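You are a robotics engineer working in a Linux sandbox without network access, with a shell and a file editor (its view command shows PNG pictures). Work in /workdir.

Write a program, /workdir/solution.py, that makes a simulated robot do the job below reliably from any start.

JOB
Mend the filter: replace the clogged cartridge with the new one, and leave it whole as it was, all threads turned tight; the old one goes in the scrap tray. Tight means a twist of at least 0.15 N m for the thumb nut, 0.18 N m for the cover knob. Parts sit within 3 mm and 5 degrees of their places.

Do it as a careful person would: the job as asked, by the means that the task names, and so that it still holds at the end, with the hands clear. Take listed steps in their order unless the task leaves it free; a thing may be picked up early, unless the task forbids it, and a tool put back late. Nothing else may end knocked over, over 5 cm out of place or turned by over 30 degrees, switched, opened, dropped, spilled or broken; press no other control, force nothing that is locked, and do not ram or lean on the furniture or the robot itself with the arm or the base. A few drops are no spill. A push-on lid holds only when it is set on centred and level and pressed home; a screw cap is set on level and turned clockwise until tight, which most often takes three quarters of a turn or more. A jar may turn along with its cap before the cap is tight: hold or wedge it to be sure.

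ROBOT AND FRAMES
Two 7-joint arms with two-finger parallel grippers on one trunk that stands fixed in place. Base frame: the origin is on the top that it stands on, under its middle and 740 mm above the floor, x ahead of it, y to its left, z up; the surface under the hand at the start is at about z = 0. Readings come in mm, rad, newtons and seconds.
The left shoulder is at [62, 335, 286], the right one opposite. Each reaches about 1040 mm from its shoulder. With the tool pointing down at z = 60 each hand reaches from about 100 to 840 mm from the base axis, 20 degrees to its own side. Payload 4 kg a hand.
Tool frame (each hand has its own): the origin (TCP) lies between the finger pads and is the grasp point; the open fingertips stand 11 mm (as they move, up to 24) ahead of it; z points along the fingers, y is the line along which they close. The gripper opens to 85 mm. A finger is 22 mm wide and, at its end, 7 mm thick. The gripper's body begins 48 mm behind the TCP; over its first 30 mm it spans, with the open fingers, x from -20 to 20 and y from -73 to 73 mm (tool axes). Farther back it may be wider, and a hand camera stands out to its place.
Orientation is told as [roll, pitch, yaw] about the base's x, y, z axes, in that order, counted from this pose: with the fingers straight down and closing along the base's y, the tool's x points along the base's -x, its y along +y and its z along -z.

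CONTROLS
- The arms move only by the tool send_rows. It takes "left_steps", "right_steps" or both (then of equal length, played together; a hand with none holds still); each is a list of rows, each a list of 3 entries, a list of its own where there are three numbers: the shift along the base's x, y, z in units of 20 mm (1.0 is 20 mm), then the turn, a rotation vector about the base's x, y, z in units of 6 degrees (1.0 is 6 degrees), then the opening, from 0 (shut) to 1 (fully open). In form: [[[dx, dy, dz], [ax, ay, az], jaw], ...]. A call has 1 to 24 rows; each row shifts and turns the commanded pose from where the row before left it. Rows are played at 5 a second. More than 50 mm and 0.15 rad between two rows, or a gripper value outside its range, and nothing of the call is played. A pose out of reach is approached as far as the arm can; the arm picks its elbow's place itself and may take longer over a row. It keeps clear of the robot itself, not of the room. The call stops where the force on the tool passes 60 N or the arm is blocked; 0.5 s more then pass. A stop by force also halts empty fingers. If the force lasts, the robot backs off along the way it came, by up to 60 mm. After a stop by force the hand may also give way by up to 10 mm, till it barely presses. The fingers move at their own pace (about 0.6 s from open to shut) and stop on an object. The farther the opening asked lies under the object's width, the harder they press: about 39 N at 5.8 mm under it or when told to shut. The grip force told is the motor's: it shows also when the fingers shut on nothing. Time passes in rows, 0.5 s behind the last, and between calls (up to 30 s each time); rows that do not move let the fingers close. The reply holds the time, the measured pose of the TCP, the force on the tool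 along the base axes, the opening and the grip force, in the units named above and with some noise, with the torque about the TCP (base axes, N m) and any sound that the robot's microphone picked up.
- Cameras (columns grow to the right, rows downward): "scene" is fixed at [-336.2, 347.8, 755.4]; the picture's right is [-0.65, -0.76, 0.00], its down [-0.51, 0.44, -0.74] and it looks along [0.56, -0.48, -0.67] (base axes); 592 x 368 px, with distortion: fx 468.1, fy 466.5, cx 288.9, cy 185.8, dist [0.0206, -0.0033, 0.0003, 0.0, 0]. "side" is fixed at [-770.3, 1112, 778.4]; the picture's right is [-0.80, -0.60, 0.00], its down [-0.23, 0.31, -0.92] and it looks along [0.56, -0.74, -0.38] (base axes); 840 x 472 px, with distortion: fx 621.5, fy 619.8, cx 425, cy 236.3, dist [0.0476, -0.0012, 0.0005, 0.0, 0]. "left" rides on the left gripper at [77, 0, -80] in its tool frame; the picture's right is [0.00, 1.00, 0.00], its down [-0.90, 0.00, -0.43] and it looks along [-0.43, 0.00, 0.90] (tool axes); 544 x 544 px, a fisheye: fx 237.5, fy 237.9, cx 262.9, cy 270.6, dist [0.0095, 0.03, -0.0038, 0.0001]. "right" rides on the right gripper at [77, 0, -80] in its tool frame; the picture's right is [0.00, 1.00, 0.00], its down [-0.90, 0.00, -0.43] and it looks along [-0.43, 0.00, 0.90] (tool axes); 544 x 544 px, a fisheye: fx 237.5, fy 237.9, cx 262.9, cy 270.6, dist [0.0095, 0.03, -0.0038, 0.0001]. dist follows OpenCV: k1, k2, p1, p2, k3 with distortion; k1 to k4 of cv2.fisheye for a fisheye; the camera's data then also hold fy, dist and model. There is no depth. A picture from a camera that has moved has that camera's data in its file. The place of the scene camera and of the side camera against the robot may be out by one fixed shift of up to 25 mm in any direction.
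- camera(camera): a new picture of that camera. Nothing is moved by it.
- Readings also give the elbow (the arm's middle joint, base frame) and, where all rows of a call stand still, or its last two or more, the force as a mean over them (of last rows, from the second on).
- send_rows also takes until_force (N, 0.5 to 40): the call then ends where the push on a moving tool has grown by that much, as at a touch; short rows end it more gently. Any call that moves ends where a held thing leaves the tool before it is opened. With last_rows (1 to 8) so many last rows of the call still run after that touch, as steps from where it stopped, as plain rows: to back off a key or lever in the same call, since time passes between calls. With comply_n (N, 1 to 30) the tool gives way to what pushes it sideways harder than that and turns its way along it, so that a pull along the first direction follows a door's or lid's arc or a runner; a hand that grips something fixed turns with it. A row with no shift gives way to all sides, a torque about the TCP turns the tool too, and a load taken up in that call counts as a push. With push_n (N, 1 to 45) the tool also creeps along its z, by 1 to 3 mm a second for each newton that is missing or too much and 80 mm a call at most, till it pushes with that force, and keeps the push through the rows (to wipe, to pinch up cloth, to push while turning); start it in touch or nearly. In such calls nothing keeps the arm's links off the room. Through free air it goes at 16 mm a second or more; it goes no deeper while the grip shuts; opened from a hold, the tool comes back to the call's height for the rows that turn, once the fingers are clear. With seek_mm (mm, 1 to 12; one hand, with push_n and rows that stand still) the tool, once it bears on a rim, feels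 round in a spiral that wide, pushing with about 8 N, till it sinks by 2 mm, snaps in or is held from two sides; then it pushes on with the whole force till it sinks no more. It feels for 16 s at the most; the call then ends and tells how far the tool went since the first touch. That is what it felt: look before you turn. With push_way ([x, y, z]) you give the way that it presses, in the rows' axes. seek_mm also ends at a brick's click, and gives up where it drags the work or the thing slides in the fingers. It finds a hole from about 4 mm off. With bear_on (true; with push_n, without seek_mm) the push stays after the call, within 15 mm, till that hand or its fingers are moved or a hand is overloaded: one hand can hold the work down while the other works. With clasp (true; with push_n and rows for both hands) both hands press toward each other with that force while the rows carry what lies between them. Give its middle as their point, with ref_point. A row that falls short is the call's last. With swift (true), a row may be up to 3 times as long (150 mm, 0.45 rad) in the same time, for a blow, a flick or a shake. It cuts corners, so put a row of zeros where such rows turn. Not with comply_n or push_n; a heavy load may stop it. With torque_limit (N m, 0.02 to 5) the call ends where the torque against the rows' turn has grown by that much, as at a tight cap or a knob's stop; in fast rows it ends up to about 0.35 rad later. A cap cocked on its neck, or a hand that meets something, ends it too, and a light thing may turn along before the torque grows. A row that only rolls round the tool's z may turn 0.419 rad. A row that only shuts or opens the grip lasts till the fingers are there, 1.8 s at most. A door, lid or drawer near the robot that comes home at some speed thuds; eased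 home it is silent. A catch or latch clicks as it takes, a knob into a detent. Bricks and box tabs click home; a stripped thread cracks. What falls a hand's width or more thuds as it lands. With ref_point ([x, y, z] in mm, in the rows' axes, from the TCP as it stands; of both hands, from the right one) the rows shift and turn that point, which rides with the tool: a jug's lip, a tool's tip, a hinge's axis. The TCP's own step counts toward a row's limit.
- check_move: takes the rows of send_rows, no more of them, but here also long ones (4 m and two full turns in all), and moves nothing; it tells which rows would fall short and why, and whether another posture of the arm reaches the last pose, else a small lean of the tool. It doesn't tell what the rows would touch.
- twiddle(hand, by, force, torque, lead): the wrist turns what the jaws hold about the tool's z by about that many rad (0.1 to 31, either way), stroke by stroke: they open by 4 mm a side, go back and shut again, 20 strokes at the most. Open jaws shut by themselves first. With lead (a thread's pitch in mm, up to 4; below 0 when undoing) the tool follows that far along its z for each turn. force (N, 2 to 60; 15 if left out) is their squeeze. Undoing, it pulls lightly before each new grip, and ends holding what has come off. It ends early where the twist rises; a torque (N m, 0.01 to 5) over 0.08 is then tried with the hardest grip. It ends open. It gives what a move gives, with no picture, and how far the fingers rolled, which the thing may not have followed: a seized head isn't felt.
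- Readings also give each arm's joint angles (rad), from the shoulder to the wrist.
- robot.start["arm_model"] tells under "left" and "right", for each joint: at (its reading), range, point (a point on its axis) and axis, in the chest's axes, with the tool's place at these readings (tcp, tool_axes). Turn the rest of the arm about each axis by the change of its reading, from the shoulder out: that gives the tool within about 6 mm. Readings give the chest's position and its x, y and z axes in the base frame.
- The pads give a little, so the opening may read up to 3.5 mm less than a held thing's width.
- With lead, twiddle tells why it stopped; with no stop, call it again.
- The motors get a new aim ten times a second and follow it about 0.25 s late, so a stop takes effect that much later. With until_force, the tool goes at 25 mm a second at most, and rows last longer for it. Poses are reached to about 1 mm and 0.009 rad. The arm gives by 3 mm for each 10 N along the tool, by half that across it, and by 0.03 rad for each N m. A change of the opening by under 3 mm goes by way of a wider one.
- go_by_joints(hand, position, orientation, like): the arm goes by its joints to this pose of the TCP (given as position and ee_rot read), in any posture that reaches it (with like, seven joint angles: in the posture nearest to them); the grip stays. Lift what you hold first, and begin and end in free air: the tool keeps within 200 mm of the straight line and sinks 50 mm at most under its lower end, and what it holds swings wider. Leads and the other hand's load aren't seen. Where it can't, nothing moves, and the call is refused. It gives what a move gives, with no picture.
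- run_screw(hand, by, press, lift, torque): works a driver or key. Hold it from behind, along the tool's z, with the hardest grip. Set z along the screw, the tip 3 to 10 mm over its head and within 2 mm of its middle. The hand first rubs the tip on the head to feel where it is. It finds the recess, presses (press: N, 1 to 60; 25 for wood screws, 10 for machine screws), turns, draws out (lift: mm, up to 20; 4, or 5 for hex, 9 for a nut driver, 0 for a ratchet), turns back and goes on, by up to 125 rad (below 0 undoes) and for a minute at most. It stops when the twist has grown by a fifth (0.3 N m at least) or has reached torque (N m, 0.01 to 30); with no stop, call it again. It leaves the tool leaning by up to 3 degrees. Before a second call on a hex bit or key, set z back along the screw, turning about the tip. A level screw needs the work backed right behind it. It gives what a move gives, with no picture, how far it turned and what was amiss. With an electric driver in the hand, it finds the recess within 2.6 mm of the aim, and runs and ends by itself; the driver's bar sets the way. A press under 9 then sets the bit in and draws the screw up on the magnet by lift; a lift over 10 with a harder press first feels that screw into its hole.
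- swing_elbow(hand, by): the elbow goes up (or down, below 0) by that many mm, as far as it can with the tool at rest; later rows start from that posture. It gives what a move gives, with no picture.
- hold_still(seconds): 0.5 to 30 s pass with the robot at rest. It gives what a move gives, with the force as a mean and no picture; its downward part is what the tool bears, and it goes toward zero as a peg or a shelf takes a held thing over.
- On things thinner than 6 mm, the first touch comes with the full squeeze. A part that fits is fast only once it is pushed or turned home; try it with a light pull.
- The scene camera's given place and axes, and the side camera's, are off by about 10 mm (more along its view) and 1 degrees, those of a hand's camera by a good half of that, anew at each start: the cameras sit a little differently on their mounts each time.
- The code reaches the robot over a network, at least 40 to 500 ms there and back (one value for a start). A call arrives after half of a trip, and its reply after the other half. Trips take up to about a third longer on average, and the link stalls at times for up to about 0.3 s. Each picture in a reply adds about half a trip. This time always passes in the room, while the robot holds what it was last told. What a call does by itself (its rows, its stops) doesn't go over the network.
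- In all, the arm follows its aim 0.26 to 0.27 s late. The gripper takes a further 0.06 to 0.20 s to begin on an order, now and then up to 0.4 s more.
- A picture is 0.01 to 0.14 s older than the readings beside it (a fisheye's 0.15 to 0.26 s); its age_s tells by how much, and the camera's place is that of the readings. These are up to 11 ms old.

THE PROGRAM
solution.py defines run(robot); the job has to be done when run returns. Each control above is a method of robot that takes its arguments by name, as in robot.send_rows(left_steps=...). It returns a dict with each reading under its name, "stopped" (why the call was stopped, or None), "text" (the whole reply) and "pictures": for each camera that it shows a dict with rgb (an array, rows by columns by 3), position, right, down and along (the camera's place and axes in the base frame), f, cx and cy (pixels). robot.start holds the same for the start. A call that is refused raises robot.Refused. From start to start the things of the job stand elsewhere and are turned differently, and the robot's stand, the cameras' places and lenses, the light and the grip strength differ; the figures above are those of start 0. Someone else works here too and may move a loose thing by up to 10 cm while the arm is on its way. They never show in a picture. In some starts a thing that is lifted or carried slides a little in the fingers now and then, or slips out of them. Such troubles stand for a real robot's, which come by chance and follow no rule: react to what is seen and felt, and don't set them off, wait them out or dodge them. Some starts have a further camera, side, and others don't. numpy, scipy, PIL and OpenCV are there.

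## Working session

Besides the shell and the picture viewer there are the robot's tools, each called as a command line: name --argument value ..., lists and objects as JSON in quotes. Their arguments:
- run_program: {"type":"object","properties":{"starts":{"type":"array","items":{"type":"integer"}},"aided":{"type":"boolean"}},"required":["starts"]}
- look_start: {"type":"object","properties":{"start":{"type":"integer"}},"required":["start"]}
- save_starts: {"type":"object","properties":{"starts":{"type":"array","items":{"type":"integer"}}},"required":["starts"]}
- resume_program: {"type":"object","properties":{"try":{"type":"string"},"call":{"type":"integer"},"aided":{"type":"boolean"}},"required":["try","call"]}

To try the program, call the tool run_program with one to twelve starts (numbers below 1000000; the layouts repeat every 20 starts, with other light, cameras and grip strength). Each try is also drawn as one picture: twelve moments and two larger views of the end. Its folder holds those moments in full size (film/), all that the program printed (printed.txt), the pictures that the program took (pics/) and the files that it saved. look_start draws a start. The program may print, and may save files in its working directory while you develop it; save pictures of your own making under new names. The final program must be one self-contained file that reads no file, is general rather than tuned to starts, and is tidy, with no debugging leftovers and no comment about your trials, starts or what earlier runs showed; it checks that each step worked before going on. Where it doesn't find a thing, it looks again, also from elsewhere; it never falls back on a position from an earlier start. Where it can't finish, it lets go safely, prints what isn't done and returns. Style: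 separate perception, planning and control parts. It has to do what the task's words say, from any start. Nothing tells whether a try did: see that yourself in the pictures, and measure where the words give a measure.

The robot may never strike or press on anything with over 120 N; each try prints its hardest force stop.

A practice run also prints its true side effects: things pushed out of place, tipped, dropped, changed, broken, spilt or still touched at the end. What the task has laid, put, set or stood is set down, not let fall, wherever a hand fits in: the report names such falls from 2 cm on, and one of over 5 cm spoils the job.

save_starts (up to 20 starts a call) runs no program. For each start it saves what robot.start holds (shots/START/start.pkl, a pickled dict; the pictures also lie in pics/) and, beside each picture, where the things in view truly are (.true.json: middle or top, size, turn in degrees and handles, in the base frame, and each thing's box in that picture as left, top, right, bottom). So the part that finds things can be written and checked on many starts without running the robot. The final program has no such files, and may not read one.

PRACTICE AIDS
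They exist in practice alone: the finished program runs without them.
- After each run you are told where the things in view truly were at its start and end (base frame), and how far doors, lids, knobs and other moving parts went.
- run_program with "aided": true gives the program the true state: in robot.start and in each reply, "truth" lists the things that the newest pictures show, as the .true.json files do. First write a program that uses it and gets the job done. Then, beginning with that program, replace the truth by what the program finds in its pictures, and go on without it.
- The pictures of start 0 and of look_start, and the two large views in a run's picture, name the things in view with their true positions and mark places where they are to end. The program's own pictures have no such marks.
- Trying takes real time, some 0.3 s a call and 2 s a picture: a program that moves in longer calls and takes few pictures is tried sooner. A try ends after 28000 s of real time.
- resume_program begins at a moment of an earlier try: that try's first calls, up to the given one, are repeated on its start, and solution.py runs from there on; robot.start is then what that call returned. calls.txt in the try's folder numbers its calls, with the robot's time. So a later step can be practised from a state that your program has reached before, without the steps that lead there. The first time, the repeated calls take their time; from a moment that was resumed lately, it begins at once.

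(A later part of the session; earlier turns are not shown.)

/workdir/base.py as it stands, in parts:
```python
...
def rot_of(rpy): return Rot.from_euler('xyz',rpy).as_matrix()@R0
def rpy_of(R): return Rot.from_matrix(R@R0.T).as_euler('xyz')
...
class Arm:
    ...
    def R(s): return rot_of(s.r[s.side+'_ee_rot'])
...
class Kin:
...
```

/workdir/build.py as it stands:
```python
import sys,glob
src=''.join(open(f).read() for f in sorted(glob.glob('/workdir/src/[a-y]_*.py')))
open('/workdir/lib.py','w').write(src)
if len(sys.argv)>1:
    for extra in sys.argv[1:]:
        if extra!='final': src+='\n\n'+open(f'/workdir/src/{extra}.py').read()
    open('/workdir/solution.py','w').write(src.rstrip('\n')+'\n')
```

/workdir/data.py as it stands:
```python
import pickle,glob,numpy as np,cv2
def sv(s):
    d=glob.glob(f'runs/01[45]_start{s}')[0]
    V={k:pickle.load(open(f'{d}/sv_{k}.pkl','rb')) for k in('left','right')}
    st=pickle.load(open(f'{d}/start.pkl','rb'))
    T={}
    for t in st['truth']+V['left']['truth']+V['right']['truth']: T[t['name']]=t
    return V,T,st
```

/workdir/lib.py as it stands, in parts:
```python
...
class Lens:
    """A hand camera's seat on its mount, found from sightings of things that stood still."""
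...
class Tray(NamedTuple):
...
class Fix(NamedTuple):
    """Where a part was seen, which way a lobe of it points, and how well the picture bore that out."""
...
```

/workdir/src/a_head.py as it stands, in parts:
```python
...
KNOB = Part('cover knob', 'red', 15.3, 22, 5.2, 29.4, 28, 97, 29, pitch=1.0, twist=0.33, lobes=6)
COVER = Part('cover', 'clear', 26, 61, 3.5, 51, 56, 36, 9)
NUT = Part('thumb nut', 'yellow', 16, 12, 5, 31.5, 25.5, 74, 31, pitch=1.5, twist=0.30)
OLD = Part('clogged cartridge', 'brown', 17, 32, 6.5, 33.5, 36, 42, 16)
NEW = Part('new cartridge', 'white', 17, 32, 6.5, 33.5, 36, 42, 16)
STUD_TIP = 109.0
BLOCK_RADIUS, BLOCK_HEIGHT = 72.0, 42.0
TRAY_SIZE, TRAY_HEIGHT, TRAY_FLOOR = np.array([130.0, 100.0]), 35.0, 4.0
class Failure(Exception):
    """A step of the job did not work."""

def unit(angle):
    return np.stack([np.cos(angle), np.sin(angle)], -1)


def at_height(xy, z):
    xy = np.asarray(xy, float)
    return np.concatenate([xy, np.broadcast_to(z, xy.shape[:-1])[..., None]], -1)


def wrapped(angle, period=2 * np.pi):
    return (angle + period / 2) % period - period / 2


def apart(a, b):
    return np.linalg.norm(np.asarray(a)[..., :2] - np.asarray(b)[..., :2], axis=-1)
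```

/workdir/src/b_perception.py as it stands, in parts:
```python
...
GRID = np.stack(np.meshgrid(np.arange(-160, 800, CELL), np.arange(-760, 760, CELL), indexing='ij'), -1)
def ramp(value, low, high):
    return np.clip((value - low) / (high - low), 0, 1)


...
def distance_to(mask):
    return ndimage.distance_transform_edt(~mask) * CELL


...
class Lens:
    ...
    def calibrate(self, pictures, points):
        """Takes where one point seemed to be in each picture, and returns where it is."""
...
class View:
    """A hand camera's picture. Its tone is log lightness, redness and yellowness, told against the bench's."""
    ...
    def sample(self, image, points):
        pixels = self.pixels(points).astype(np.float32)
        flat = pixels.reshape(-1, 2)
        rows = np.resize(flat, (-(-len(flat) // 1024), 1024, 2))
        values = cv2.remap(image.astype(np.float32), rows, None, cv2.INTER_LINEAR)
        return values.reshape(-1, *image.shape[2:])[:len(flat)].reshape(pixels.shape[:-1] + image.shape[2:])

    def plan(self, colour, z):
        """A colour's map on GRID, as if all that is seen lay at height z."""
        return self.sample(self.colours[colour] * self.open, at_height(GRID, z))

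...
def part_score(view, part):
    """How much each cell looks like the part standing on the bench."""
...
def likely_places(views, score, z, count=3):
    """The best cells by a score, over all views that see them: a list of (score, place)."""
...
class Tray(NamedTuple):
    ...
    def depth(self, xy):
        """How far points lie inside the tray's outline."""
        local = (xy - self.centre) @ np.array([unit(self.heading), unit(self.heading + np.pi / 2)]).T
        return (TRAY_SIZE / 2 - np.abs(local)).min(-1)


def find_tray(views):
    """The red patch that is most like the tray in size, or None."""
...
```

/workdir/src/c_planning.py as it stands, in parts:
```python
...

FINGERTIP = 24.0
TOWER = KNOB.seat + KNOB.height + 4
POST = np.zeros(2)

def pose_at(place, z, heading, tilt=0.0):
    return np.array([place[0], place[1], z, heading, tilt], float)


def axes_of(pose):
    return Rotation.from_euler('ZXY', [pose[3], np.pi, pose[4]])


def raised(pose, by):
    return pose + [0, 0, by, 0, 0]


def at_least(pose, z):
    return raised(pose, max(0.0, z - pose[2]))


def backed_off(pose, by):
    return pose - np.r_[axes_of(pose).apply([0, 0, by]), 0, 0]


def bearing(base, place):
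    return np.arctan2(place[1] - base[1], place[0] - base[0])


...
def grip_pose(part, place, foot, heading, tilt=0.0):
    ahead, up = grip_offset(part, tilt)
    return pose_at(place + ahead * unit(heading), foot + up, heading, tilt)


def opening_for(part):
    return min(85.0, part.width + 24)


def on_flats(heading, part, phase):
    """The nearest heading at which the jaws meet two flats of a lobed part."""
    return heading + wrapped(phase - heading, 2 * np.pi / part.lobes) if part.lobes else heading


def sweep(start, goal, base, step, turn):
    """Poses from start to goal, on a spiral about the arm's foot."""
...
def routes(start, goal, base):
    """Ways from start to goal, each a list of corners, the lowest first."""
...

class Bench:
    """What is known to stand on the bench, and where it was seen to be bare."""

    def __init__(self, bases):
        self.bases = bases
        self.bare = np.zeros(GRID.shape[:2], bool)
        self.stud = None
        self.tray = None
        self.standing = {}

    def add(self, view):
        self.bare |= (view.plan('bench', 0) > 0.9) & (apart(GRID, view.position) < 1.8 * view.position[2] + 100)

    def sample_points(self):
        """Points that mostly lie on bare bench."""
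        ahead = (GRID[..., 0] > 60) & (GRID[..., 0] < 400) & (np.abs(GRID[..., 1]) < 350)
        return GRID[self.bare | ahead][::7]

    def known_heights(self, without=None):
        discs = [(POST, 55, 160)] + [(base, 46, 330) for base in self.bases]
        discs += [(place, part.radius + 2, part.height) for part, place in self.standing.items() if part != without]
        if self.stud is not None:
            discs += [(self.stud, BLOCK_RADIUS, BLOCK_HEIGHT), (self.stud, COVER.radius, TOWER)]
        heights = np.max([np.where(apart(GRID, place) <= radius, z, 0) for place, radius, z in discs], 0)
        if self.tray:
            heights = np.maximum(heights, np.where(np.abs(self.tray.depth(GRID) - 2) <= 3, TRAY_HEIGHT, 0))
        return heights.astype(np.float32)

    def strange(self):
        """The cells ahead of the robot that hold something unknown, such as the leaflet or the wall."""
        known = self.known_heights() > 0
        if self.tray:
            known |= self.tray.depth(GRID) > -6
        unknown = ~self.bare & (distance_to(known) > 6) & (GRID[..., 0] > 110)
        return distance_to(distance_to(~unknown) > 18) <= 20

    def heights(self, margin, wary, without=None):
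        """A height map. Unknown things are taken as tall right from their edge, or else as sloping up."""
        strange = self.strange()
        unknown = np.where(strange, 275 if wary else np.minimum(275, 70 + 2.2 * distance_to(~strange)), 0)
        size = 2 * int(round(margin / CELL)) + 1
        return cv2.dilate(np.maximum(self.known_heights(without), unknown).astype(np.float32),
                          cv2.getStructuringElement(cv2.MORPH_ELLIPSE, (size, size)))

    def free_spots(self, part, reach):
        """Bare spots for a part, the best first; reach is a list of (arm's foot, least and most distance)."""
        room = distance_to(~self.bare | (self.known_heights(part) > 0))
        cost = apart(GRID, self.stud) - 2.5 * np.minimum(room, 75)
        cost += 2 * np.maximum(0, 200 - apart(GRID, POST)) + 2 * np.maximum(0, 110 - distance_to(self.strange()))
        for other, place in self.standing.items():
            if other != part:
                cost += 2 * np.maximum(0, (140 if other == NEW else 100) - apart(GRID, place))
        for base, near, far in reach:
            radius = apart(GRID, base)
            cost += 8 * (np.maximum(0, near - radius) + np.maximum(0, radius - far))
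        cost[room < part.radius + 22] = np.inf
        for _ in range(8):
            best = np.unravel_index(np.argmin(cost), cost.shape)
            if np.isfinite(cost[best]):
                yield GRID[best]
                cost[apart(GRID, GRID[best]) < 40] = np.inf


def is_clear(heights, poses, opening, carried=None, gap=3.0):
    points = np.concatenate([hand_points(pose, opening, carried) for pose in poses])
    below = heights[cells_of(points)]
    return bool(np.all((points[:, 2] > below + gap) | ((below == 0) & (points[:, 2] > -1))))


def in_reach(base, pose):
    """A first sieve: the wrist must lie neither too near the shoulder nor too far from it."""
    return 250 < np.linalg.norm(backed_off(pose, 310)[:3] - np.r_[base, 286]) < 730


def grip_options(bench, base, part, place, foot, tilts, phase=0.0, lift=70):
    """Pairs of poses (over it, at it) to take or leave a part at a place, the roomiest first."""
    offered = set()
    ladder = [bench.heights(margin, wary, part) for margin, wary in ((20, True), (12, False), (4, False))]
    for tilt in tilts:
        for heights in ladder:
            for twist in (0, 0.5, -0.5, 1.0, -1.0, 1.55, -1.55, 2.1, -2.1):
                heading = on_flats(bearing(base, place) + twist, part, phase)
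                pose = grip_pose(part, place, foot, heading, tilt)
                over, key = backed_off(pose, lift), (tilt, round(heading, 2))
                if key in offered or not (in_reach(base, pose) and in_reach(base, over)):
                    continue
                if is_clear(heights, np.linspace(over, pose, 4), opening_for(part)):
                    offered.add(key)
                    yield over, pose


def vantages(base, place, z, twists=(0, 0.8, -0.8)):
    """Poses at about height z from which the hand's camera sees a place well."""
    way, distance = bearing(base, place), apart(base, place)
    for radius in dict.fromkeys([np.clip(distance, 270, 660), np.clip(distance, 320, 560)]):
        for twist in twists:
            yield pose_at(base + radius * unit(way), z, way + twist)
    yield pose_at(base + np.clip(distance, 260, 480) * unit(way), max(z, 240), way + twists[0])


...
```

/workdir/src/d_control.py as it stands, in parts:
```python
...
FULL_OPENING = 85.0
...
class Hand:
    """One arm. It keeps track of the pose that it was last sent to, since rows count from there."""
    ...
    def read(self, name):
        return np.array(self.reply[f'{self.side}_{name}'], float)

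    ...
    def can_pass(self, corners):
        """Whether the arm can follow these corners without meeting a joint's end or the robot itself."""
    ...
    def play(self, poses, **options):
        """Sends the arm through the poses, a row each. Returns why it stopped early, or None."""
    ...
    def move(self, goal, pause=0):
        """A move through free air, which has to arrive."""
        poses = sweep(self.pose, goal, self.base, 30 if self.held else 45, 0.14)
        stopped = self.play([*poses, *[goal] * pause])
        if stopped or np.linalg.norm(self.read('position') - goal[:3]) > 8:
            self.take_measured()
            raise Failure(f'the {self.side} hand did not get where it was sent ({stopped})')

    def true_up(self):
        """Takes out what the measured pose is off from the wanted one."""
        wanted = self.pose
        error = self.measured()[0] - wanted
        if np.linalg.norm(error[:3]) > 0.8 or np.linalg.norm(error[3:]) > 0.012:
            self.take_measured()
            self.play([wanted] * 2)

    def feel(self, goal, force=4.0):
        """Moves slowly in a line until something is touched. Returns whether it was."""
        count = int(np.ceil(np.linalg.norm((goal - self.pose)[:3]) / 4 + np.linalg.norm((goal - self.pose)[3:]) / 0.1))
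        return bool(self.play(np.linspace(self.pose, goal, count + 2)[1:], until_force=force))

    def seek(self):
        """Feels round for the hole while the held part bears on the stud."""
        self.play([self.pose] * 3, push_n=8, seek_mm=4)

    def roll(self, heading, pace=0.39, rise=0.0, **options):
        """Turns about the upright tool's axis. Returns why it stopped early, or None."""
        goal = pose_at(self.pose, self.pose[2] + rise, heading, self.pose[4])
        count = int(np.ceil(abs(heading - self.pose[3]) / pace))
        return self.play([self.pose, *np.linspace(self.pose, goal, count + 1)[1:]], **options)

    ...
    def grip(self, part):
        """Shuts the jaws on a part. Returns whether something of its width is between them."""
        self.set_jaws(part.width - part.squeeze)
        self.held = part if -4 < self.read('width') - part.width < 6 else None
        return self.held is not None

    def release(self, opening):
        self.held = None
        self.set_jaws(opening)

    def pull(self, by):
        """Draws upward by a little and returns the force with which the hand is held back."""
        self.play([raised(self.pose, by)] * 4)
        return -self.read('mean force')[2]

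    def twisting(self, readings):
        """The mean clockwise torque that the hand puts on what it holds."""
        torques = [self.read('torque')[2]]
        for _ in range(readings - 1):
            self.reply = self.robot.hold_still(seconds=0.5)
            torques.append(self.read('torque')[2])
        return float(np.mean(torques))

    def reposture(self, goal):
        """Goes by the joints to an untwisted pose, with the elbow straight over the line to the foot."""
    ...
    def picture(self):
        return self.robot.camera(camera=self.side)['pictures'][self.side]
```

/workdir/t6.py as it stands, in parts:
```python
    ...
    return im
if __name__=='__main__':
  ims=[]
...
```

```bash
cd /workdir && python3 - <<'E'
import re
p='src/c_planning.py';s=open(p).read()
old=s[s.index('class Bench:'):s.index('def is_clear')]
new='''class Bench:
    """What is known to stand on the bench, and where it was seen to be bare."""

    def __init__(self, bases):
        self.bases = bases
        self.bare = np.zeros(GRID.shape[:2], bool)
        self.stud = None
        self.tray = None
        self.loose = {}

    def add(self, view):
        self.bare |= (view.plan('bench', 0) > 0.9) & (apart(GRID, view.position) < 1.8 * view.position[2] + 100)

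    def sample_points(self):
        """Points that mostly lie on bare bench."""
        ahead = (GRID[..., 0] > 60) & (GRID[..., 0] < 400) & (np.abs(GRID[..., 1]) < 350)
        return GRID[self.bare | ahead][::7]

    def known_heights(self, aim=None):
        """A height map of the known things, but for the part that stands at the aim."""
        discs = [(place, part.radius + 2, part.height) for part, place in self.loose.items()]
        discs += [] if self.stud is None else [(self.stud, COVER.radius, TOWER)]
        discs = [disc for disc in discs if aim is None or apart(disc[0], aim) > 10]
        discs += [] if self.stud is None else [(self.stud, BLOCK_RADIUS, BLOCK_HEIGHT)]
        discs += [(POST, 55, 160)] + [(base, 46, 330) for base in self.bases]
        heights = np.max([np.where(apart(GRID, place) <= radius, z, 0) for place, radius, z in discs], 0)
        if self.tray:
            heights = np.maximum(heights, np.where(np.abs(self.tray.depth(GRID) - 2) <= 3, TRAY_HEIGHT, 0))
        return heights.astype(np.float32)

    def strange(self):
        """The cells ahead of the robot that hold something unknown, such as the leaflet or the wall."""
        known = self.known_heights() > 0
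        if self.tray:
            known |= self.tray.depth(GRID) > -6
        unknown = ~self.bare & (distance_to(known) > 6) & (GRID[..., 0] > 110)
        return distance_to(distance_to(~unknown) > 18) <= 20

    def height_maps(self, aim=None):
        """Three maps with less and less margin. The first takes unknown things as tall right from their edge."""
        known, strange = self.known_heights(aim), self.strange()
        sloping = np.where(strange, np.minimum(275, 70 + 2.2 * distance_to(~strange)), 0)
        return [cv2.dilate(np.maximum(known, unknown).astype(np.float32),
                           cv2.getStructuringElement(cv2.MORPH_ELLIPSE, (size, size)))
                for unknown, size in ((275 * strange, 11), (sloping, 7), (sloping, 3))]

    def free_spots(self, part, reach):
        """Bare spots for a part, the best first; reach is a list of (arm's foot, least and most distance)."""
        taken = ~self.bare | (self.known_heights() > 0) | (self.tray.depth(GRID) > 0)
        room = distance_to(taken)
        cost = apart(GRID, self.stud) - 2.5 * np.minimum(room, 75)
        cost += 2 * np.maximum(0, 200 - apart(GRID, POST)) + 2 * np.maximum(0, 110 - distance_to(self.strange()))
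        for place in self.loose.values():
            cost += 2 * np.maximum(0, 110 - apart(GRID, place))
        for base, near, far in reach:
            radius = apart(GRID, base)
            cost += 8 * (np.maximum(0, near - radius) + np.maximum(0, radius - far))
        cost[room < part.radius + 22] = np.inf
        for _ in range(8):
            best = np.unravel_index(np.argmin(cost), cost.shape)
            if np.isfinite(cost[best]):
                yield GRID[best]
                cost[apart(GRID, GRID[best]) < 40] = np.inf


'''
s=s.replace(old,new)
old=s[s.index('def grip_options'):]
new='''def clear_routes(bench, base, start, goal, opening, carried):
    """The routes that keep clear of things; a low one comes first unless it is much tighter."""
    ranked, maps = [], bench.height_maps()
    for corners in routes(start, goal, base):
        poses = np.concatenate([corners[:1], *(sweep(a, b, base, 15, 0.2) for a, b in zip(corners, corners[1:-1]))])
        ranks = [rank for rank, heights in enumerate(maps) if is_clear(heights, poses, opening, carried, gap=8)]
        if ranks:
            ranked.append((poses[:, 2].mean() + 120 * ranks[0], corners))
    return [corners for _, corners in sorted(ranked, key=lambda entry: entry[0])]


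def grip_options(bench, base, part, place, foot, tilt=0.0, phase=None):
    """Poses at which the hand can take or leave a part that stands at a place, the roomiest first."""
    offered = set()
    for heights in bench.height_maps(aim=place):
        for twist in (0, 0.5, -0.5, 1.0, -1.0, 1.55, -1.55, 2.1, -2.1):
            heading = on_flats(bearing(base, place) + twist, part, phase)
            pose = grip_pose(part, place, foot, heading, tilt)
            way_in = np.linspace(backed_off(pose, HOVER), pose, 4)
            if (round(heading, 2) not in offered and all(in_reach(base, step) for step in way_in)
                    and is_clear(heights, way_in, opening_for(part))):
                offered.add(round(heading, 2))
                yield pose


def stroke_options(bench, base, part, phase):
    """Pairs of headings (low, high) to turn a part on the stud between, a whole number of flats apart."""
    heights = bench.height_maps(aim=bench.stud)[1]
    for span in (4 * np.pi / 3, np.pi, 2 * np.pi / 3):
        for shift in (0, 0.5, -0.5, 1.0, -1.0):
            low = on_flats(bearing(base, bench.stud) + shift - span / 2, part, phase)
            poses = [grip_pose(part, bench.stud, part.seat, heading) for heading in np.linspace(low, low + span, 16)]
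            if is_clear(heights, poses, opening_for(part)):
                yield low, low + span


def vantages(base, place, z, twists=(0, 0.8, -0.8)):
    """Poses at about height z from which the hand's camera sees a place well."""
    way, distance = bearing(base, place), apart(base, place)
    for radius in dict.fromkeys([np.clip(distance, 270, 660), np.clip(distance, 320, 560)]):
        for twist in twists:
            yield pose_at(base + radius * unit(way), z, way + twist)
    yield pose_at(base + np.clip(distance, 260, 480) * unit(way), max(z, 240), way + twists[0])


def polar_pose(base, radius, way, z, twist=0.0):
    return pose_at(base + radius * unit(way), z, way + twist)
'''
s=s.replace(old,new)
s=s.replace('''    return heading + wrapped(phase - heading, 2 * np.pi / part.lobes) if part.lobes else heading''','''    if not part.lobes or phase is None:
        return heading
    return heading + wrapped(phase - heading, 2 * np.pi / part.lobes)''')
s=s.replace('''FINGERTIP = 24.0
''','''FINGERTIP = 24.0
HOVER = 70.0
''')
# use polar_pose in vantages
s=s.replace('''

def polar_pose(base, radius, way, z, twist=0.0):
    return pose_at(base + radius * unit(way), z, way + twist)
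''','')
s=s.replace('''def axes_of(pose):''','''def polar_pose(base, radius, way, z, twist=0.0):
    return pose_at(base + radius * unit(way), z, way + twist)


def axes_of(pose):''')
s=s.replace("yield pose_at(base + radius * unit(way), z, way + twist)","yield polar_pose(base, radius, way, z, twist)")
s=s.replace("yield pose_at(base + np.clip(distance, 260, 480) * unit(way), max(z, 240), way + twists[0])","yield polar_pose(base, np.clip(distance, 260, 480), way, max(z, 240), twists[0])")
open(p,'w').write(s.rstrip('\n')+'\n')

p='src/d_control.py';s=open(p).read()
old=s[s.index('    def feel('):s.index('    def seek(')]
new='''    def feel(self, goal, force=4.0, pace=4.0):
        """Moves slowly in a line until something holds the hand back. Returns whether it did."""
        way = goal - self.pose
        count = int(np.ceil(np.linalg.norm(way[:3]) / pace + np.linalg.norm(way[3:]) / 0.1))
        return bool(self.play(np.linspace(self.pose, goal, count + 2)[1:], until_force=force))

'''
s=s.replace(old,new)
old=s[s.index('    def pull('):s.index('    def twisting(')]
new='''    def is_held_back(self):
        """Tries with a light pull whether the part in the jaws is fast."""
        return self.feel(raised(self.pose, 7), force=6, pace=1.5)

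'''
s=s.replace(old,new)
open(p,'w').write(s)

p='src/b_perception.py';s=open(p).read()
s+='''

def spot_part(view, part, near, reach):
    """A sure fix of a part that stands on the bench within reach of a place, or None."""
    def score(seen):
        return part_score(seen, part) * (1 - ramp(apart(GRID, near), reach, reach + 40))

    guesses = [near] + [place for value, place in likely_places([view], score, part.height) if value > 0.2]
    fixes = (fit_part(view, part, guess, 0, reach=12) for guess in guesses)
    return next((fix for fix in fixes if fix.sure), None)


def share_of(view, colour, place, radius, z):
    """How much of the camera's half of a disc has a colour; a held part may hide the other half."""
    toward = np.arctan2(*(view.position[:2] - place)[::-1])
    points = place + np.linspace(0, radius, 8)[:, None, None] * unit(toward + np.linspace(-1.5, 1.5, 16))
    return float(view.sample(view.colours[colour], at_height(points, z)).mean())
'''
open(p,'w').write(s)
E
cat > src/e_crew.py <<'E'


# ======================================================================================================
# Handling: the two hands at the bench
# ======================================================================================================

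TILTS = (0.0, -0.35, -0.7)


class Crew:
    """The worker is the hand that is better placed for the filter; the helper brings and takes what it
    can't reach. While one of them is in use, the other rests out of its way."""

    def __init__(self, robot):
        self.hands = [Hand(robot, side) for side in ('left', 'right')]
        self.worker, self.helper = self.hands
        self.bench = Bench([hand.base for hand in self.hands])
        self.resting = set()

    # ---- getting about

    def go(self, hand, goal, then=()):
        """Takes a hand to a pose from which it can go on through further ones. Returns whether it could."""
        for corners in clear_routes(self.bench, hand.base, hand.pose, goal, hand.opening, hand.held):
            if hand.can_pass([*corners, *then]):
                for corner in corners[:-1]:
                    if not (np.allclose(corner, hand.pose, atol=0.5) or np.allclose(corner, goal)):
                        hand.move(corner)
                hand.move(goal, pause=2)
                return True
        return False

    def approach(self, hand, options, over):
        """Takes a hand over the first of these poses that it can get down to. Returns that pose, or None."""
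        return next((pose for pose in options if self.go(hand, over(pose), then=[pose])), None)

    def rest(self, hand):
        if hand in self.resting:
            return
        radius, way, z = (220, -0.35, 430) if hand is self.worker else (280, 1.2, 480)
        goal = polar_pose(hand.base, radius, way * hand.outward, z)
        if not self.go(hand, goal):
            hand.play(sweep(hand.pose, at_least(hand.pose, 330), hand.base, 30, 0.14))
        hand.reposture(goal)
        self.resting.add(hand)

    def use(self, hand):
        self.rest(self.helper if hand is self.worker else self.worker)
        self.resting.discard(hand)

    # ---- looking

    def look(self, hand):
        view = View(hand.picture(), hand.lens, self.bench.sample_points())
        self.bench.add(view)
        return view

    def survey(self):
        """Finds the filter, the new cartridge and the tray from high above."""
        for hand in self.hands:
            hand.opening = FULL_OPENING
            hand.play(sweep(hand.pose, at_least(hand.pose, 400), hand.base, 30, 0.14))
        for hand in sorted(self.hands, key=lambda hand: hand.outward * hand.pose[1]):
            hand.reposture(polar_pose(hand.base, 248, -0.7 * hand.outward, 400))
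        views = []
        for way, twist in ((-0.7, 0), (-1.1, 0.9), (-0.3, -0.9), (-0.7, 1.8), (-0.7, -1.8)):
            for hand in self.hands:
                hand.move(polar_pose(hand.base, 248, way * hand.outward, 400, twist * hand.outward), pause=2)
                views.append(self.look(hand))
            filter_likeness, stud = likely_places(views, filter_score, KNOB.seat + KNOB.height)[0]
            cartridge_likeness, place = likely_places(views, lambda view: part_score(view, NEW), NEW.height)[0]
            tray = find_tray(views)
            if tray and min(filter_likeness, cartridge_likeness) > 0.5:
                break
        if not tray or min(filter_likeness, cartridge_likeness) < 0.2:
            raise Failure('the filter, the new cartridge and the tray were not all found')
        self.bench.stud, self.bench.tray, self.bench.loose[NEW] = stud, tray, place
        self.worker, self.helper = sorted(self.hands, key=lambda hand: abs(apart(hand.base, stud) - 480))

    def study_knob(self, hand):
        """Finds the filter's axis, and how the hand's camera sits on its mount, from views all round the knob.
        Returns by how much the views then still differ."""
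        self.use(hand)
        top, place, views, fixes = KNOB.seat + KNOB.height, self.bench.stud, [], []
        for over, twist in ((110, 0), (70, 1.6), (38, 1.6), (38, 0), (38, -1.6), (80, -1.6), (60, 0)):
            if self.go(hand, pose_at(place, top + over, bearing(hand.base, place) + twist)):
                view = self.look(hand)
                fix = fit_part(view, KNOB, place, KNOB.seat, reach=14 if fixes else 24)
                if fix.sure:
                    views.append(view)
                    fixes.append(fix)
                    place = np.mean([fix.place for fix in fixes], 0)
        if len(fixes) < 4:
            return np.inf
        self.bench.stud = hand.lens.calibrate([view.picture for view in views],
                                              [at_height(fix.place, top) for fix in fixes])
        places = [fit_part(view, KNOB, self.bench.stud, KNOB.seat, reach=3).place for view in views]
        return float(np.median(apart(places, self.bench.stud)))

    def locate(self, hand, part):
        """Looks for a part on the bench round where it was last seen. Returns a fix, or None."""
        last = self.bench.loose[part]
        for z, twists in ((120, (0, 0.8, -0.8)), (170, (1.6, -1.6, 0.8)), (170, (-1.6, -0.8, 0))):
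            if any(self.go(hand, pose) for pose in vantages(hand.base, last, part.height + z, twists)):
                fix = spot_part(self.look(hand), part, last, 150)
                if fix:
                    self.bench.loose[part] = fix.place
                    return fix
        return None

    def locate_tray(self, hand):
        """Looks for the tray round where it was last seen."""
        for twists in ((0, 0.8, -0.8), (1.6, -1.6, 0.8), (-1.6, -0.8, 0)):
            last = self.bench.tray.centre
            short = last - 70 * unit(bearing(hand.base, last) + twists[0])
            if any(self.go(hand, pose) for pose in vantages(hand.base, short, 190, twists)):
                tray = find_tray([self.look(hand)])
                if tray:
                    self.bench.tray = tray
                    return
        raise Failure('the scrap tray was not found again')

    # ---- taking and leaving

    def can_take(self, hand, part, place, foot=0.0, tilt=0.0):
        return next(grip_options(self.bench, hand.base, part, place, foot, tilt), None) is not None

    def close_on(self, hand, part, pose):
        """Comes down on a part along the fingers and grips it. Returns whether it is held."""
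        hand.move(backed_off(pose, 45))
        if not hand.feel(pose):
            hand.true_up()
            if hand.grip(part):
                return True
            hand.release(opening_for(part))
        hand.move(backed_off(pose, HOVER))
        return False

    def pick(self, hand, part, tilt=0.0):
        """Takes a part up from the bench. Returns False if this hand can't get at it so."""
        for _ in range(5):
            if not self.can_take(hand, part, self.bench.loose[part], tilt=tilt):
                return False
            self.use(hand)
            hand.opening = opening_for(part)
            fix = self.locate(hand, part)
            if not fix:
                raise Lost(part)
            options = grip_options(self.bench, hand.base, part, fix.place, 0, tilt, fix.phase)
            pose = self.approach(hand, options, lambda pose: backed_off(pose, HOVER))
            if pose is None:
                return False
            near = fit_part(self.look(hand), part, fix.place, 0, reach=8)
            if near.sure and self.close_on(
                    hand, part, grip_pose(part, near.place, 0, on_flats(pose[3], part, near.phase), tilt)):
                del self.bench.loose[part]
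                hand.move(raised(hand.pose, 40))
                return True
        raise Failure(f'the {part.name} could not be gripped')

    def lower(self, hand, pose):
        """Lowers the held part till it stands and lets go. Returns False if it met something too soon."""
        part, over = hand.held, hand.pose
        if hand.feel(raised(pose, 14)) or not hand.feel(raised(pose, -6), pace=2):
            hand.move(over)
            return False
        hand.release(part.width + 16)
        hand.move(backed_off(hand.pose, HOVER), pause=2)
        return True

    def put_down(self, hand, tilt=0.0, taker=None):
        """Stands the held part on a free spot where the taker, or else the same hand, can take it again."""
        part = hand.held
        reach = [(hand.base, 300 + 200 * tilt, 600 + 200 * tilt), ((taker or hand).base, 300, 600)]
        for spot in self.bench.free_spots(part, reach):
            pose = self.approach(hand, grip_options(self.bench, hand.base, part, spot, 0, tilt),
                                 lambda pose: raised(pose, 90))
            if pose is None:
                continue
            if share_of(self.look(hand), 'plain', spot, part.radius + 10, 0) > 0.8 and self.lower(hand, pose):
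                fix = fit_part(self.look(hand), part, spot, 0)
                self.bench.loose[part] = fix.place if fix.sure else spot
                if not fix.sure:
                    raise Lost(part)
                return
        raise Failure(f'there is no free spot for the {part.name}')

    def fetch(self, part):
        """Gets a part into the worker's upright hand, if need be by way of a better spot."""
        for _ in range(3):
            if self.pick(self.worker, part):
                return
            ways = [(hand, tilt) for tilt in TILTS for hand in (self.helper, self.worker)]
            hand, tilt = next((way for way in ways if self.pick(way[0], part, way[1])), (None, None))
            if not hand:
                break
            self.put_down(hand, tilt, taker=self.worker)
        raise Failure(f'the {part.name} is out of reach')

    def put_in_tray(self, hand, tilt=0.0):
        """Stands the held part in the middle of the tray. Returns False if this hand can't get there so."""
        part = hand.held
        for _ in range(4):
            if not self.can_take(hand, part, self.bench.tray.centre, TRAY_FLOOR, tilt):
                return False
            self.locate_tray(hand)
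            centre = self.bench.tray.centre
            pose = self.approach(hand, grip_options(self.bench, hand.base, part, centre, TRAY_FLOOR, tilt),
                                 lambda pose: raised(pose, 90))
            if pose is None:
                return False
            if share_of(self.look(hand), 'red', centre, 36, TRAY_FLOOR) > 0.8 and self.lower(hand, pose):
                view = self.look(hand)
                if not fit_part(view, part, centre, TRAY_FLOOR).sure:
                    self.bench.loose[part] = centre
                    raise Lost(part)
                return True
        raise Failure(f'the {part.name} could not be set down in the tray')

    def scrap(self, part):
        """Gets a part that the worker holds, or that stands on the bench, into the tray."""
        if self.worker.held:
            if self.put_in_tray(self.worker):
                return
            self.put_down(self.worker, taker=self.helper)
        for tilt in (*TILTS, 0.35):
            for hand in (self.helper, self.worker):
                if self.can_take(hand, part, self.bench.tray.centre, TRAY_FLOOR, tilt) and self.pick(hand, part, tilt):
                    if self.put_in_tray(hand, tilt):
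                        return
                    self.put_down(hand, tilt)
        raise Failure('the scrap tray is out of reach')
E
cat > src/f_job.py <<'E'


# ======================================================================================================
# The job
# ======================================================================================================

TURN = 2 * np.pi
OVER_STUD = 135.0
MOST_TURNS = 12


class Filter:
    """The work at the stud, all of it done by the worker."""

    def __init__(self, crew):
        self.crew, self.bench, self.hand = crew, crew.bench, crew.worker
        self.undone = {}

    def pose(self, part, foot, heading):
        return grip_pose(part, self.bench.stud, foot, heading)

    def come_over(self, part):
        """Brings the worker over the stud, at the height that clears it with this part, and looks."""
        self.crew.use(self.hand)
        self.hand.opening = self.hand.opening if self.hand.held else opening_for(part)
        options = grip_options(self.bench, self.hand.base, part, self.bench.stud, part.seat)
        if self.crew.approach(self.hand, options, lambda pose: at_least(pose, OVER_STUD + part.grip)) is None:
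            raise Failure('the filter is out of reach')
        return self.crew.look(self.hand)

    def plan_strokes(self, part, phase):
        for low, high in stroke_options(self.bench, self.hand.base, part, phase):
            if self.hand.can_pass([self.pose(part, OVER_STUD, low), self.pose(part, part.seat, low),
                                   self.pose(part, part.seat, high), self.pose(part, OVER_STUD, high)]):
                return low, high
        raise Failure(f'the wrist has no room to turn the {part.name}')

    def regrip(self, part, foot, heading):
        """Lets go of a part on its thread, winds the wrist to a heading and grips it again."""
        hand, pose = self.hand, self.pose(part, foot, heading)
        hand.release(part.width + 16)
        if hand.roll(heading):
            raise Failure('the wrist could not be wound back')
        hand.play([pose] * 2)
        hand.true_up()
        if not hand.grip(part):
            raise Failure(f'the {part.name} is not on its thread')

    def take_off(self, part):
        """Takes the top part off the stud."""
        hand, fix = self.hand, fit_part(self.come_over(part), part, self.bench.stud, part.seat, reach=5)
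        if part.pitch:
            low, high = self.plan_strokes(part, fix.phase)
            hand.roll(low)
        if not self.crew.close_on(hand, part, self.pose(part, part.seat, hand.pose[3])):
            raise Failure(f'the {part.name} could not be gripped on the filter')
        if part.pitch:
            self.unscrew(part, low, high)
        if hand.feel(at_least(hand.pose, OVER_STUD + part.grip), force=10):
            raise Failure(f'the {part.name} does not come off')
        if part.pitch:
            hand.roll((low + high) / 2)

    def unscrew(self, part, low, high):
        """Turns the held part back till a light pull lifts it; notes how far it was turned while still fast."""
        hand, turned = self.hand, 0.0
        while turned < MOST_TURNS * TURN:
            if hand.roll(high, rise=part.pitch * (high - low) / TURN, torque_limit=1.0):
                break
            if not hand.is_held_back():
                self.undone.setdefault(part, turned)
                return
            turned += high - low
            self.regrip(part, part.seat + part.pitch * turned / TURN, low)
        raise Failure(f'the {part.name} does not come undone')

    def slide_on(self, part, foot):
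        """Lowers the held part over the stud till its foot bears at about this height."""
        hand = self.hand
        home = self.pose(part, foot, hand.pose[3])
        for _ in range(3):
            hand.move(at_least(home, STUD_TIP + 10 + part.grip), pause=1)
            hand.true_up()
            touched = hand.feel(raised(home, -6), pace=2)
            if touched and hand.pose[2] > home[2] + 3:
                hand.seek()
                if hand.pose[2] > home[2] + 3:
                    touched = hand.feel(raised(hand.pose, home[2] - hand.pose[2] - 6), pace=2)
            if touched and hand.pose[2] <= home[2] + 3:
                return
            hand.feel(at_least(hand.pose, STUD_TIP + 10 + part.grip), force=10)
        raise Failure(f'the {part.name} does not go over the stud')

    def put_on(self, part):
        """Puts the held part in its place on the filter, and makes it tight if it has a thread."""
        hand = self.hand
        view = self.come_over(part)
        fit_part(view, part, hand.read('position')[:2], hand.read('position')[2] - part.grip)
        if part.pitch:
            self.screw_on(part)
        else:
            self.slide_on(part, part.seat)
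        hand.release(part.width + 16)
        hand.move(at_least(hand.pose, TOWER + 40))
        if part.pitch:
            hand.roll(bearing(hand.base, self.bench.stud))
        fix = fit_part(self.come_over(part), part, self.bench.stud, part.seat, reach=6)
        if not fix.sure or apart(fix.place, self.bench.stud) > 3:
            raise Failure(f'the {part.name} does not sit in its place')

    def screw_on(self, part):
        hand, (low, high) = self.hand, self.plan_strokes(part, None)
        for _ in range(3):
            hand.roll(high)
            self.slide_on(part, part.seat + part.pitch * (self.undone[part] / TURN + 0.3))
            hand.roll(low, push_n=4)
            if hand.is_held_back():
                return self.screw_down(part, low, high, turned=high - low)
            hand.feel(at_least(hand.pose, OVER_STUD + part.grip), force=10)
        raise Failure(f'the thread of the {part.name} does not catch')

    def screw_down(self, part, low, high, turned):
        """Turns quickly as far as the part was undone, nearly, and slowly from there till it is tight."""
        hand, undone = self.hand, self.undone[part]
        while turned < undone + 3 * TURN:
            start = on_flats(high, part, hand.pose[3])
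            self.regrip(part, part.seat + part.pitch * max(0.0, undone - turned) / TURN, start)
            quick = min(undone - 0.4 * TURN - turned, start - low)
            stopped = quick > 0.4 and hand.roll(start - quick, rise=-part.pitch * quick / TURN, torque_limit=0.2)
            if not stopped and hand.pose[3] > low + 0.1:
                stopped = hand.roll(low, pace=0.07, torque_limit=0.12)
            tight = (stopped or hand.twisting(1) > 0.1) and self.tighten(part)
            turned += start - hand.pose[3]
            if tight and turned < undone - TURN:
                raise Failure(f'the {part.name} jams on its thread')
            if tight:
                return
        raise Failure(f'the {part.name} does not get tight')

    def tighten(self, part):
        """Turns on in small steps till the twist is there. Returns False if the part still runs freely."""
        hand, most = self.hand, 0.0
        for step in range(20):
            hand.roll(hand.pose[3] - 0.03)
            twist = hand.twisting(3)
            most = max(most, twist)
            if twist > part.twist:
                return True
            if step > 6 and most < 0.1:
                break
        return False


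def run(robot):
    crew = Crew(robot)
    crew.survey()
    crew.study_knob(crew.helper)
    if not any(crew.study_knob(crew.worker) < 1 for _ in range(3)):
        raise Failure('the knob could not be measured')
    work = Filter(crew)
    for part in (KNOB, COVER, NUT):
        work.take_off(part)
        crew.put_down(crew.worker)
    work.take_off(OLD)
    crew.scrap(OLD)
    for part in (NEW, NUT, COVER, KNOB):
        crew.fetch(part)
        work.put_on(part)
    crew.rest(crew.worker)
E
python3 - <<'E'
p='/workdir/src/a_head.py';s=open(p).read()
s=s.replace('''def unit(angle):''','''class Lost(Failure):
    """A part is not where it should be."""

    def __init__(self, part):
        super().__init__(f'the {part.name} is not where it should be')
        self.part = part


def unit(angle):''',1)
open(p,'w').write(s)
E
cat > src/dev.py <<'E'
import pickle as _pk, time as _tm, traceback as _tb, inspect as _ins
np.set_printoptions(precision=2, suppress=True, linewidth=200)
_LOG = []
_NAMES = {'cover knob': 'K', 'filter cover': 'C', 'thumb nut': 'N', 'clogged cartridge': 'O', 'new cartridge': 'W', 'vac scrap': 'T'}
_KEY = {'cover knob': 'K', 'cover': 'C', 'thumb nut': 'N', 'clogged cartridge': 'O', 'new cartridge': 'W'}
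_TRUTH = {}
def _log(*a):
    with open('log.txt', 'a') as f: f.write(' '.join(str(x) for x in a) + '\n')
def _f(v, n=1): return ','.join(('%.' + str(n) + 'f') % x for x in v)
class _Robot:
    def __init__(s, robot):
        s._r = robot; s.start = robot.start; s.Refused = robot.Refused; s.n = 0; s.pics = 0; s.clock = 0
    def __getattr__(s, name):
        def call(**k):
            s.n += 1
            who = [f.function for f in _ins.stack(0)[1:6] if f.function not in ('play', '<genexpr>', '<lambda>', 'wrap')][:2]
            try: r = getattr(s._r, name)(**k)
            except Exception as e:
                _log(' ', s.n, name, 'REFUSED', str(e)[:300]); raise
            side = k.get('hand') or k.get('camera') or next((x[:-6] for x in k if x.endswith('_steps')), None) or s.side
            s.side = side
            if name == 'camera':
                _TRUTH.clear(); out = []
                for t in r.get('truth') or []:
                    if t['name'] in _NAMES:
                        _TRUTH[_NAMES[t['name']]] = t
                        out.append('%s%s' % (_NAMES[t['name']], _f(t.get('centre', t.get('top')), 0)) + ('/t%d' % t['tilt'] if t.get('tilt') else '') + ('/y%d' % t['yaw'] if t['name'] in ('cover knob', 'vac scrap', 'thumb nut') else ''))
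                s.pics += 1
                P = dict(r['pictures'][side]); P['truth'] = r.get('truth'); P['mount'] = next(h.lens.mount for h in _CREW[0].hands if h.side == side)
                _pk.dump(P, open('p%03d.pkl' % s.n, 'wb'))
                _log(' ', s.n, 'PIC', side, ' '.join(out))
            elif name == 'check_move':
                if 'fall short' in r['text']: _log(' ', s.n, 'check NO', r['text'][:200].replace('\n', ' '))
            else:
                s.clock = r['clock']
                o = {a: b for a, b in k.items() if not a.endswith('_steps') and a not in ('hand', 'like', 'position', 'orientation')}
                rows = next((len(b) for a, b in k.items() if a.endswith('_steps')), '')
                extra = [l for l in r['text'].split('\n') if not l.startswith(('left', 'right', 'chest', 'clock', 'stopped'))]
                _log(' ', s.n, 't%.0f' % r['clock'], side[0].upper(), '<'.join(who), rows, *('%s=%s' % x for x in o.items()), 'p', _f(r[side + '_position']), 'r', _f(r[side + '_ee_rot'], 3),
                     'F', _f(r.get(side + '_mean force', r[side + '_wrist_force'])), 'Tz', r[side + '_torque'][2], 'w', r[side + '_width'], 'q', _f(r[side + '_joint angles']),
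                     ('STOP ' + r['stopped'][11:75]) if r['stopped'] else '', ' | '.join(extra)[:200])
            return r
        return call
_CREW = []
def _trace(cls, *names):
    for name in names:
        def make(f, name):
            def wrap(self, *a, **k):
                if isinstance(self, Crew) and not _CREW: _CREW.append(self)
                _log('#', name, *[getattr(x, 'name', None) or getattr(x, 'side', None) or x for x in a], k and {a: getattr(b, 'side', b) for a, b in k.items()} or '')
                r = f(self, *a, **k)
                if r is not None and not hasattr(r, 'picture'): _log('#', name, '->', r)
                if name in ('study_knob', 'survey'): _log('#  stud', self.bench.stud, 'worker', self.worker.side, [h.lens.mount * [1, 1, 1, 57, 57, 57] for h in self.hands], self.bench.tray, self.bench.loose.values())
                if name == 'locate_tray': _log('#  tray', self.bench.tray)
                return r
            return wrap
        if hasattr(cls, name): setattr(cls, name, make(getattr(cls, name), name))
_trace(Crew, 'survey', 'study_knob', 'locate_tray', 'pick', 'put_down', 'fetch', 'put_in_tray', 'scrap', 'search', 'stand_up', 'recover')
_trace(Filter, 'take_off', 'put_on', 'slide_on', 'plan_strokes', 'tighten', 'screw_down')
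_fit_part = fit_part
def fit_part(view, part, guess, foot, reach=10):
    fix = _fit_part(view, part, guess, foot, reach)
    t = _TRUTH.get(_KEY[part.name])
    _log('   fit', part.name, 'foot %.1f' % foot, 'at', _f(fix.place), 'guess-off', _f(fix.place - np.asarray(guess)[:2]), 'ph %.0f e %.2f c %.2f' % (np.degrees(fix.phase) % 60, fix.edges, fix.colour), '' if fix.sure else 'UNSURE',
         ('err ' + _f(fix.place - t['centre'][:2]) + ' truefoot %d' % t['foot_top_z'][0]) if t else '')
    return fix
_run = run
def run(robot):
    r = _Robot(robot); t = _tm.process_time()
    try:
        _run(r)
        print('returned at t=%.0f calls=%d pics=%d cpu=%.0f' % (r.clock, r.n, r.pics, _tm.process_time() - t))
    except Exception as e:
        _log(_tb.format_exc())
        print('EXC t=%.0f call %d' % (r.clock, r.n), repr(e)[:200])
        for _ in range(1): r.hold_still(seconds=1); r.camera(camera=r.side)
E
python3 build.py dev && python3 -c "
import solution" && python3 - <<'E'
from data import *
print({(tuple(sv(s)[2]['left_ee_rot']),tuple(sv(s)[2]['right_ee_rot'])) for s in range(20,40)})
E
```

```text
{((0.0, 0.0, 0.0), (-0.002, -0.002, 0.0)), ((0.0, 0.0, -0.002), (0.002, -0.002, 0.0)), ((0.0, 0.0, 0.0), (0.0, -0.002, -0.002)), ((0.0, 0.0, -0.001), (0.002, 0.0, 0.0)), ((0.0, 0.0, 0.0), (0.002, 0.0, 0.0)), ((0.0, -0.002, 0.0), (0.002, 0.0, 0.0)), ((0.0, 0.0, 0.0), (0.0, 0.0, 0.0)), ((0.0, 0.0, 0.0), (0.002, 0.0, -0.002)), ((0.0, 0.0, -0.002), (0.0, 0.0, -0.002))}
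```

```bash
cd /workdir && cat > mock.py <<'E'
"""offline smoke test: kinematic mock robot, truth-based perception stubs (real survey pictures)"""
import sys,importlib,numpy as np,traceback,time
from scipy.spatial.transform import Rotation as Rot
from data import sv
from base import Kin,rot_of,rpy_of
import lib as S
class Refused(Exception):pass
class Mock:
    Refused=Refused
    def __init__(s,n):
        s.V,s.T,st=sv(n);s.start=st;s.K={k:Kin(st,k) for k in('left','right')}
        s.p={k:np.array(st[k+'_position'],float) for k in s.K};s.R={k:rot_of(st[k+'_ee_rot']) for k in s.K}
        s.q={k:np.array(st[k+'_joint angles']) for k in s.K};s.w={k:85. for k in s.K};s.held={k:None for k in s.K}
        s.stud=np.array(s.T['cover knob']['centre'][:2])
        s.parts={p:np.r_[s.stud,p.seat] for p in(S.KNOB,S.COVER,S.NUT,S.OLD)};s.parts[S.NEW]=np.r_[s.T['new cartridge']['centre'][:2],0]
        s.tray=S.Tray(np.array(s.T['vac scrap']['top'][:2]),np.radians(s.T['vac scrap']['yaw']))
        s.turn={S.KNOB:0.,S.NUT:0.};s.t=0;s.calls=0;s.pics=0;s.tz=0;s.maxz=0;s.notes=[]
    def reply(s,stop=None):
        r={'stopped':stop,'text':'','clock':s.t};s.t+=1;s.calls+=1
        for k in s.K:r.update({k+'_position':s.p[k].copy(),k+'_ee_rot':rpy_of(s.R[k]),k+'_width':s.w[k],k+'_torque':[0,0,s.tz],k+'_joint angles':s.q[k],k+'_wrist_force':[0,0,0],k+'_mean force':[0,0,0]})
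        return r
    def ik(s,k,p,R,q):
        q,e=s.K[k].ik(p,R,q,25);return q,e<5e-3
    def check_move(s,**a):
        (k,rows),=a.items();k=k[:-6];p,R,q=s.p[k],s.R[k],s.q[k];s.calls+=1
        assert len(rows)<=24
        for d,w,j in rows:
            p=p+np.array(d)*20;R=Rot.from_rotvec(np.array(w)*np.radians(6)).as_matrix()@R
            q,ok=s.ik(k,p,R,q)
            if not ok:return{'text':'fall short'}
        return{'text':'ok'}
    def send_rows(s,until_force=None,torque_limit=None,push_n=None,seek_mm=None,**a):
        (k,rows),=a.items();k=k[:-6];assert 1<=len(rows)<=24
        for d,w,j in rows:
            d=np.array(d)*20;w=np.array(w)*np.radians(6);s.t+=.2
            assert np.linalg.norm(d)<=50 and(np.linalg.norm(w)<=.15 or(np.linalg.norm(w)<=.419 and np.linalg.norm(d)<.3)),(d,w)
            h=s.held[k]
            if j*85>s.w[k] and h:s.notes.append('%s:%s@%d,%d'%(k[0],h.name[:7],*s.parts[h][:2]));s.held[k]=h=None
            if not h:
                s.w[k]=j*85
                c=[p for p,x in s.parts.items() if S.apart(x,s.p[k])<9 and abs(x[2]+p.grip-s.p[k][2])<5 and j*85<p.width]
                if c:h=s.held[k]=c[0];s.w[k]=h.width
            s.tz=0
            if h:
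                x=s.parts[h];on=S.apart(x,s.stud)<3
                if h.pitch and on and x[2]<h.seat+6*h.pitch+1 and(s.turn[h]<37.7 or w[2]<-.01):
                    s.turn[h]=min(s.turn[h],37.7)+w[2];x[2]=h.seat+h.pitch*s.turn[h]/6.283;s.tz=max(0,-s.turn[h]*1.8)
                    if torque_limit and s.tz>torque_limit and w[2]<0:s.turn[h]-=w[2];s.tz=0;return s.reply('torque')
                    if until_force and d[2]>1:return s.reply('force')
                else:
                    floor=h.seat+6*h.pitch if on else 4 if s.tray.depth(x[:2])>0 else 0
                    if x[2]+d[2]<floor-.5 and d[2]<0:assert until_force;s.p[k]=s.p[k]-[0,0,x[2]-floor];x[2]=floor;return s.reply('force')
                    x+=d;s.maxz=max(s.maxz,x[2])
            s.p[k]=s.p[k]+d;s.R[k]=Rot.from_rotvec(w).as_matrix()@s.R[k];s.q[k],ok=s.ik(k,s.p[k],s.R[k],s.q[k])
        return s.reply()
    def hold_still(s,seconds):return s.reply()
    def go_by_joints(s,hand,position,orientation,like):
        s.p[hand]=np.array(position);s.R[hand]=rot_of(orientation);s.q[hand],e=s.K[hand].ik(s.p[hand],s.R[hand],like);assert e<1e-3
        return s.reply()
    def camera(s,camera):
        s.pics+=1;return{'pictures':{camera:s.V[camera]}}
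def one(n):
    M=Mock(n);cache={}
    def look(self,hand):
        M.pics+=1
        if hand.side not in cache:cache[hand.side]=S.View(M.V[hand.side],hand.lens,self.bench.sample_points());self.bench.add(cache[hand.side])
        return cache[hand.side]
    S.Crew.look=look
    S.fit_part=lambda v,p,g,f,reach=10:S.Fix(M.parts[p][:2].copy(),0.3,.8,1)
    S.spot_part=lambda v,p,g,r:S.fit_part(v,p,g,0)
    S.share_of=lambda *a:1;S.find_tray=lambda v:M.tray;S.Lens.calibrate=lambda *a:M.stud.copy()
    t=time.time()
    try:S.run(M);res='ok'
    except S.Failure as e:res='FAIL '+str(e)
    except Exception:res=traceback.format_exc()
    return'%d %s t=%.0f calls=%d pics=%d maxz=%.0f cpu=%.0f %s'%(n,res,M.t,M.calls,M.pics,M.maxz,time.time()-t,' '.join(x for x in M.notes if '%d,%d'%tuple(M.stud) not in x and S.apart(M.stud,np.array(x.split('@')[1].split(','),float))>4))
if __name__=='__main__':
    from multiprocessing import Pool
    L=[int(x) for x in sys.argv[1:]] or range(20,40)
    with Pool(4,maxtasksperchild=1) as P:
        for r in P.imap(one,L):print(r,flush=True)
E
nproc; OMP_NUM_THREADS=1 timeout 550 python3 mock.py 20 21
```

```text
2
20 ok t=860 calls=466 pics=49 maxz=174 cpu=26 l:cover k@256,60 l:cover@320,-136 l:thumb n@328,-24 l:clogged@352,112 r:clogged@134,161
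21 ok t=906 calls=494 pics=49 maxz=295 cpu=30 r:cover k@152,240 r:cover@212,120 r:thumb n@52,196 r:clogged@156,36 l:clogged@373,387
```

```bash
cd /workdir && sed -i 's/Pool(4,/Pool(2,/' mock.py && OMP_NUM_THREADS=1 timeout 570 python3 mock.py $(seq 22 39)
```

```text
22 ok t=861 calls=466 pics=49 maxz=154 cpu=29 r:cover k@108,192 r:cover@240,-16 r:thumb n@384,156 r:clogged@348,-48 l:clogged@288,389
23 ok t=835 calls=450 pics=45 maxz=295 cpu=25 l:cover k@264,-76 l:cover@356,-136 l:thumb n@16,-216 l:clogged@137,-2
24 ok t=876 calls=474 pics=49 maxz=284 cpu=30 r:cover k@204,124 r:cover@168,260 r:thumb n@224,16 r:clogged@256,-92 l:clogged@391,473
25 ok t=814 calls=443 pics=45 maxz=154 cpu=24 l:cover k@320,-136 l:cover@320,-4 l:thumb n@196,-216 l:clogged@261,150
26 ok t=941 calls=505 pics=49 maxz=355 cpu=30 r:cover k@180,152 r:cover@160,260 r:thumb n@-24,228 r:clogged@152,44 l:clogged@509,373
27 ok t=868 calls=467 pics=49 maxz=284 cpu=28 r:cover k@356,104 r:cover@224,24 r:thumb n@84,208 r:clogged@362,274 r:new car@104,104
28 ok t=858 calls=466 pics=49 maxz=174 cpu=27 r:cover k@256,-100 r:cover@320,96 r:thumb n@328,-16 r:clogged@251,268 l:new car@213,157
29 ok t=868 calls=471 pics=49 maxz=352 cpu=26 r:cover k@12,200 r:cover@240,24 r:thumb n@216,236 r:clogged@210,371 l:new car@192,-60
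30 ok t=815 calls=444 pics=45 maxz=154 cpu=21 r:cover k@200,-64 r:cover@88,184 r:thumb n@276,200 r:clogged@192,317
31 ok t=871 calls=476 pics=49 maxz=174 cpu=25 r:cover k@152,240 r:cover@336,100 r:thumb n@240,16 r:clogged@388,172 l:clogged@444,461
32 ok t=854 calls=459 pics=45 maxz=324 cpu=22 l:cover k@320,-104 l:cover@48,-204 l:thumb n@228,-44 l:clogged@188,78
33 ok t=910 calls=495 pics=49 maxz=295 cpu=30 r:cover k@204,124 r:cover@68,192 r:thumb n@-40,212 r:clogged@148,40 l:clogged@336,453
34 ok t=862 calls=470 pics=49 maxz=174 cpu=28 r:cover k@216,-64 r:cover@120,164 r:thumb n@224,200 r:clogged@296,310 l:new car@324,-40
35 ok t=892 calls=485 pics=53 maxz=174 cpu=30 r:cover k@296,96 r:cover@152,240 r:thumb n@192,136 r:clogged@384,164 l:clogged@379,433 r:new car@209,27
36 ok t=829 calls=452 pics=45 maxz=235 cpu=26 l:cover k@108,-200 l:cover@188,-80 l:thumb n@144,-264 l:clogged@151,50
37 ok t=894 calls=486 pics=49 maxz=284 cpu=29 r:cover k@176,156 r:cover@156,260 r:thumb n@76,208 r:clogged@164,48 l:clogged@412,478
38 ok t=864 calls=467 pics=49 maxz=154 cpu=29 l:cover k@292,36 l:cover@280,-188 l:thumb n@64,-188 l:clogged@184,40 r:clogged@197,160
39 ok t=887 calls=480 pics=49 maxz=295 cpu=26 r:cover k@152,240 r:cover@148,132 r:thumb n@52,196 r:clogged@380,168 l:clogged@418,328
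```

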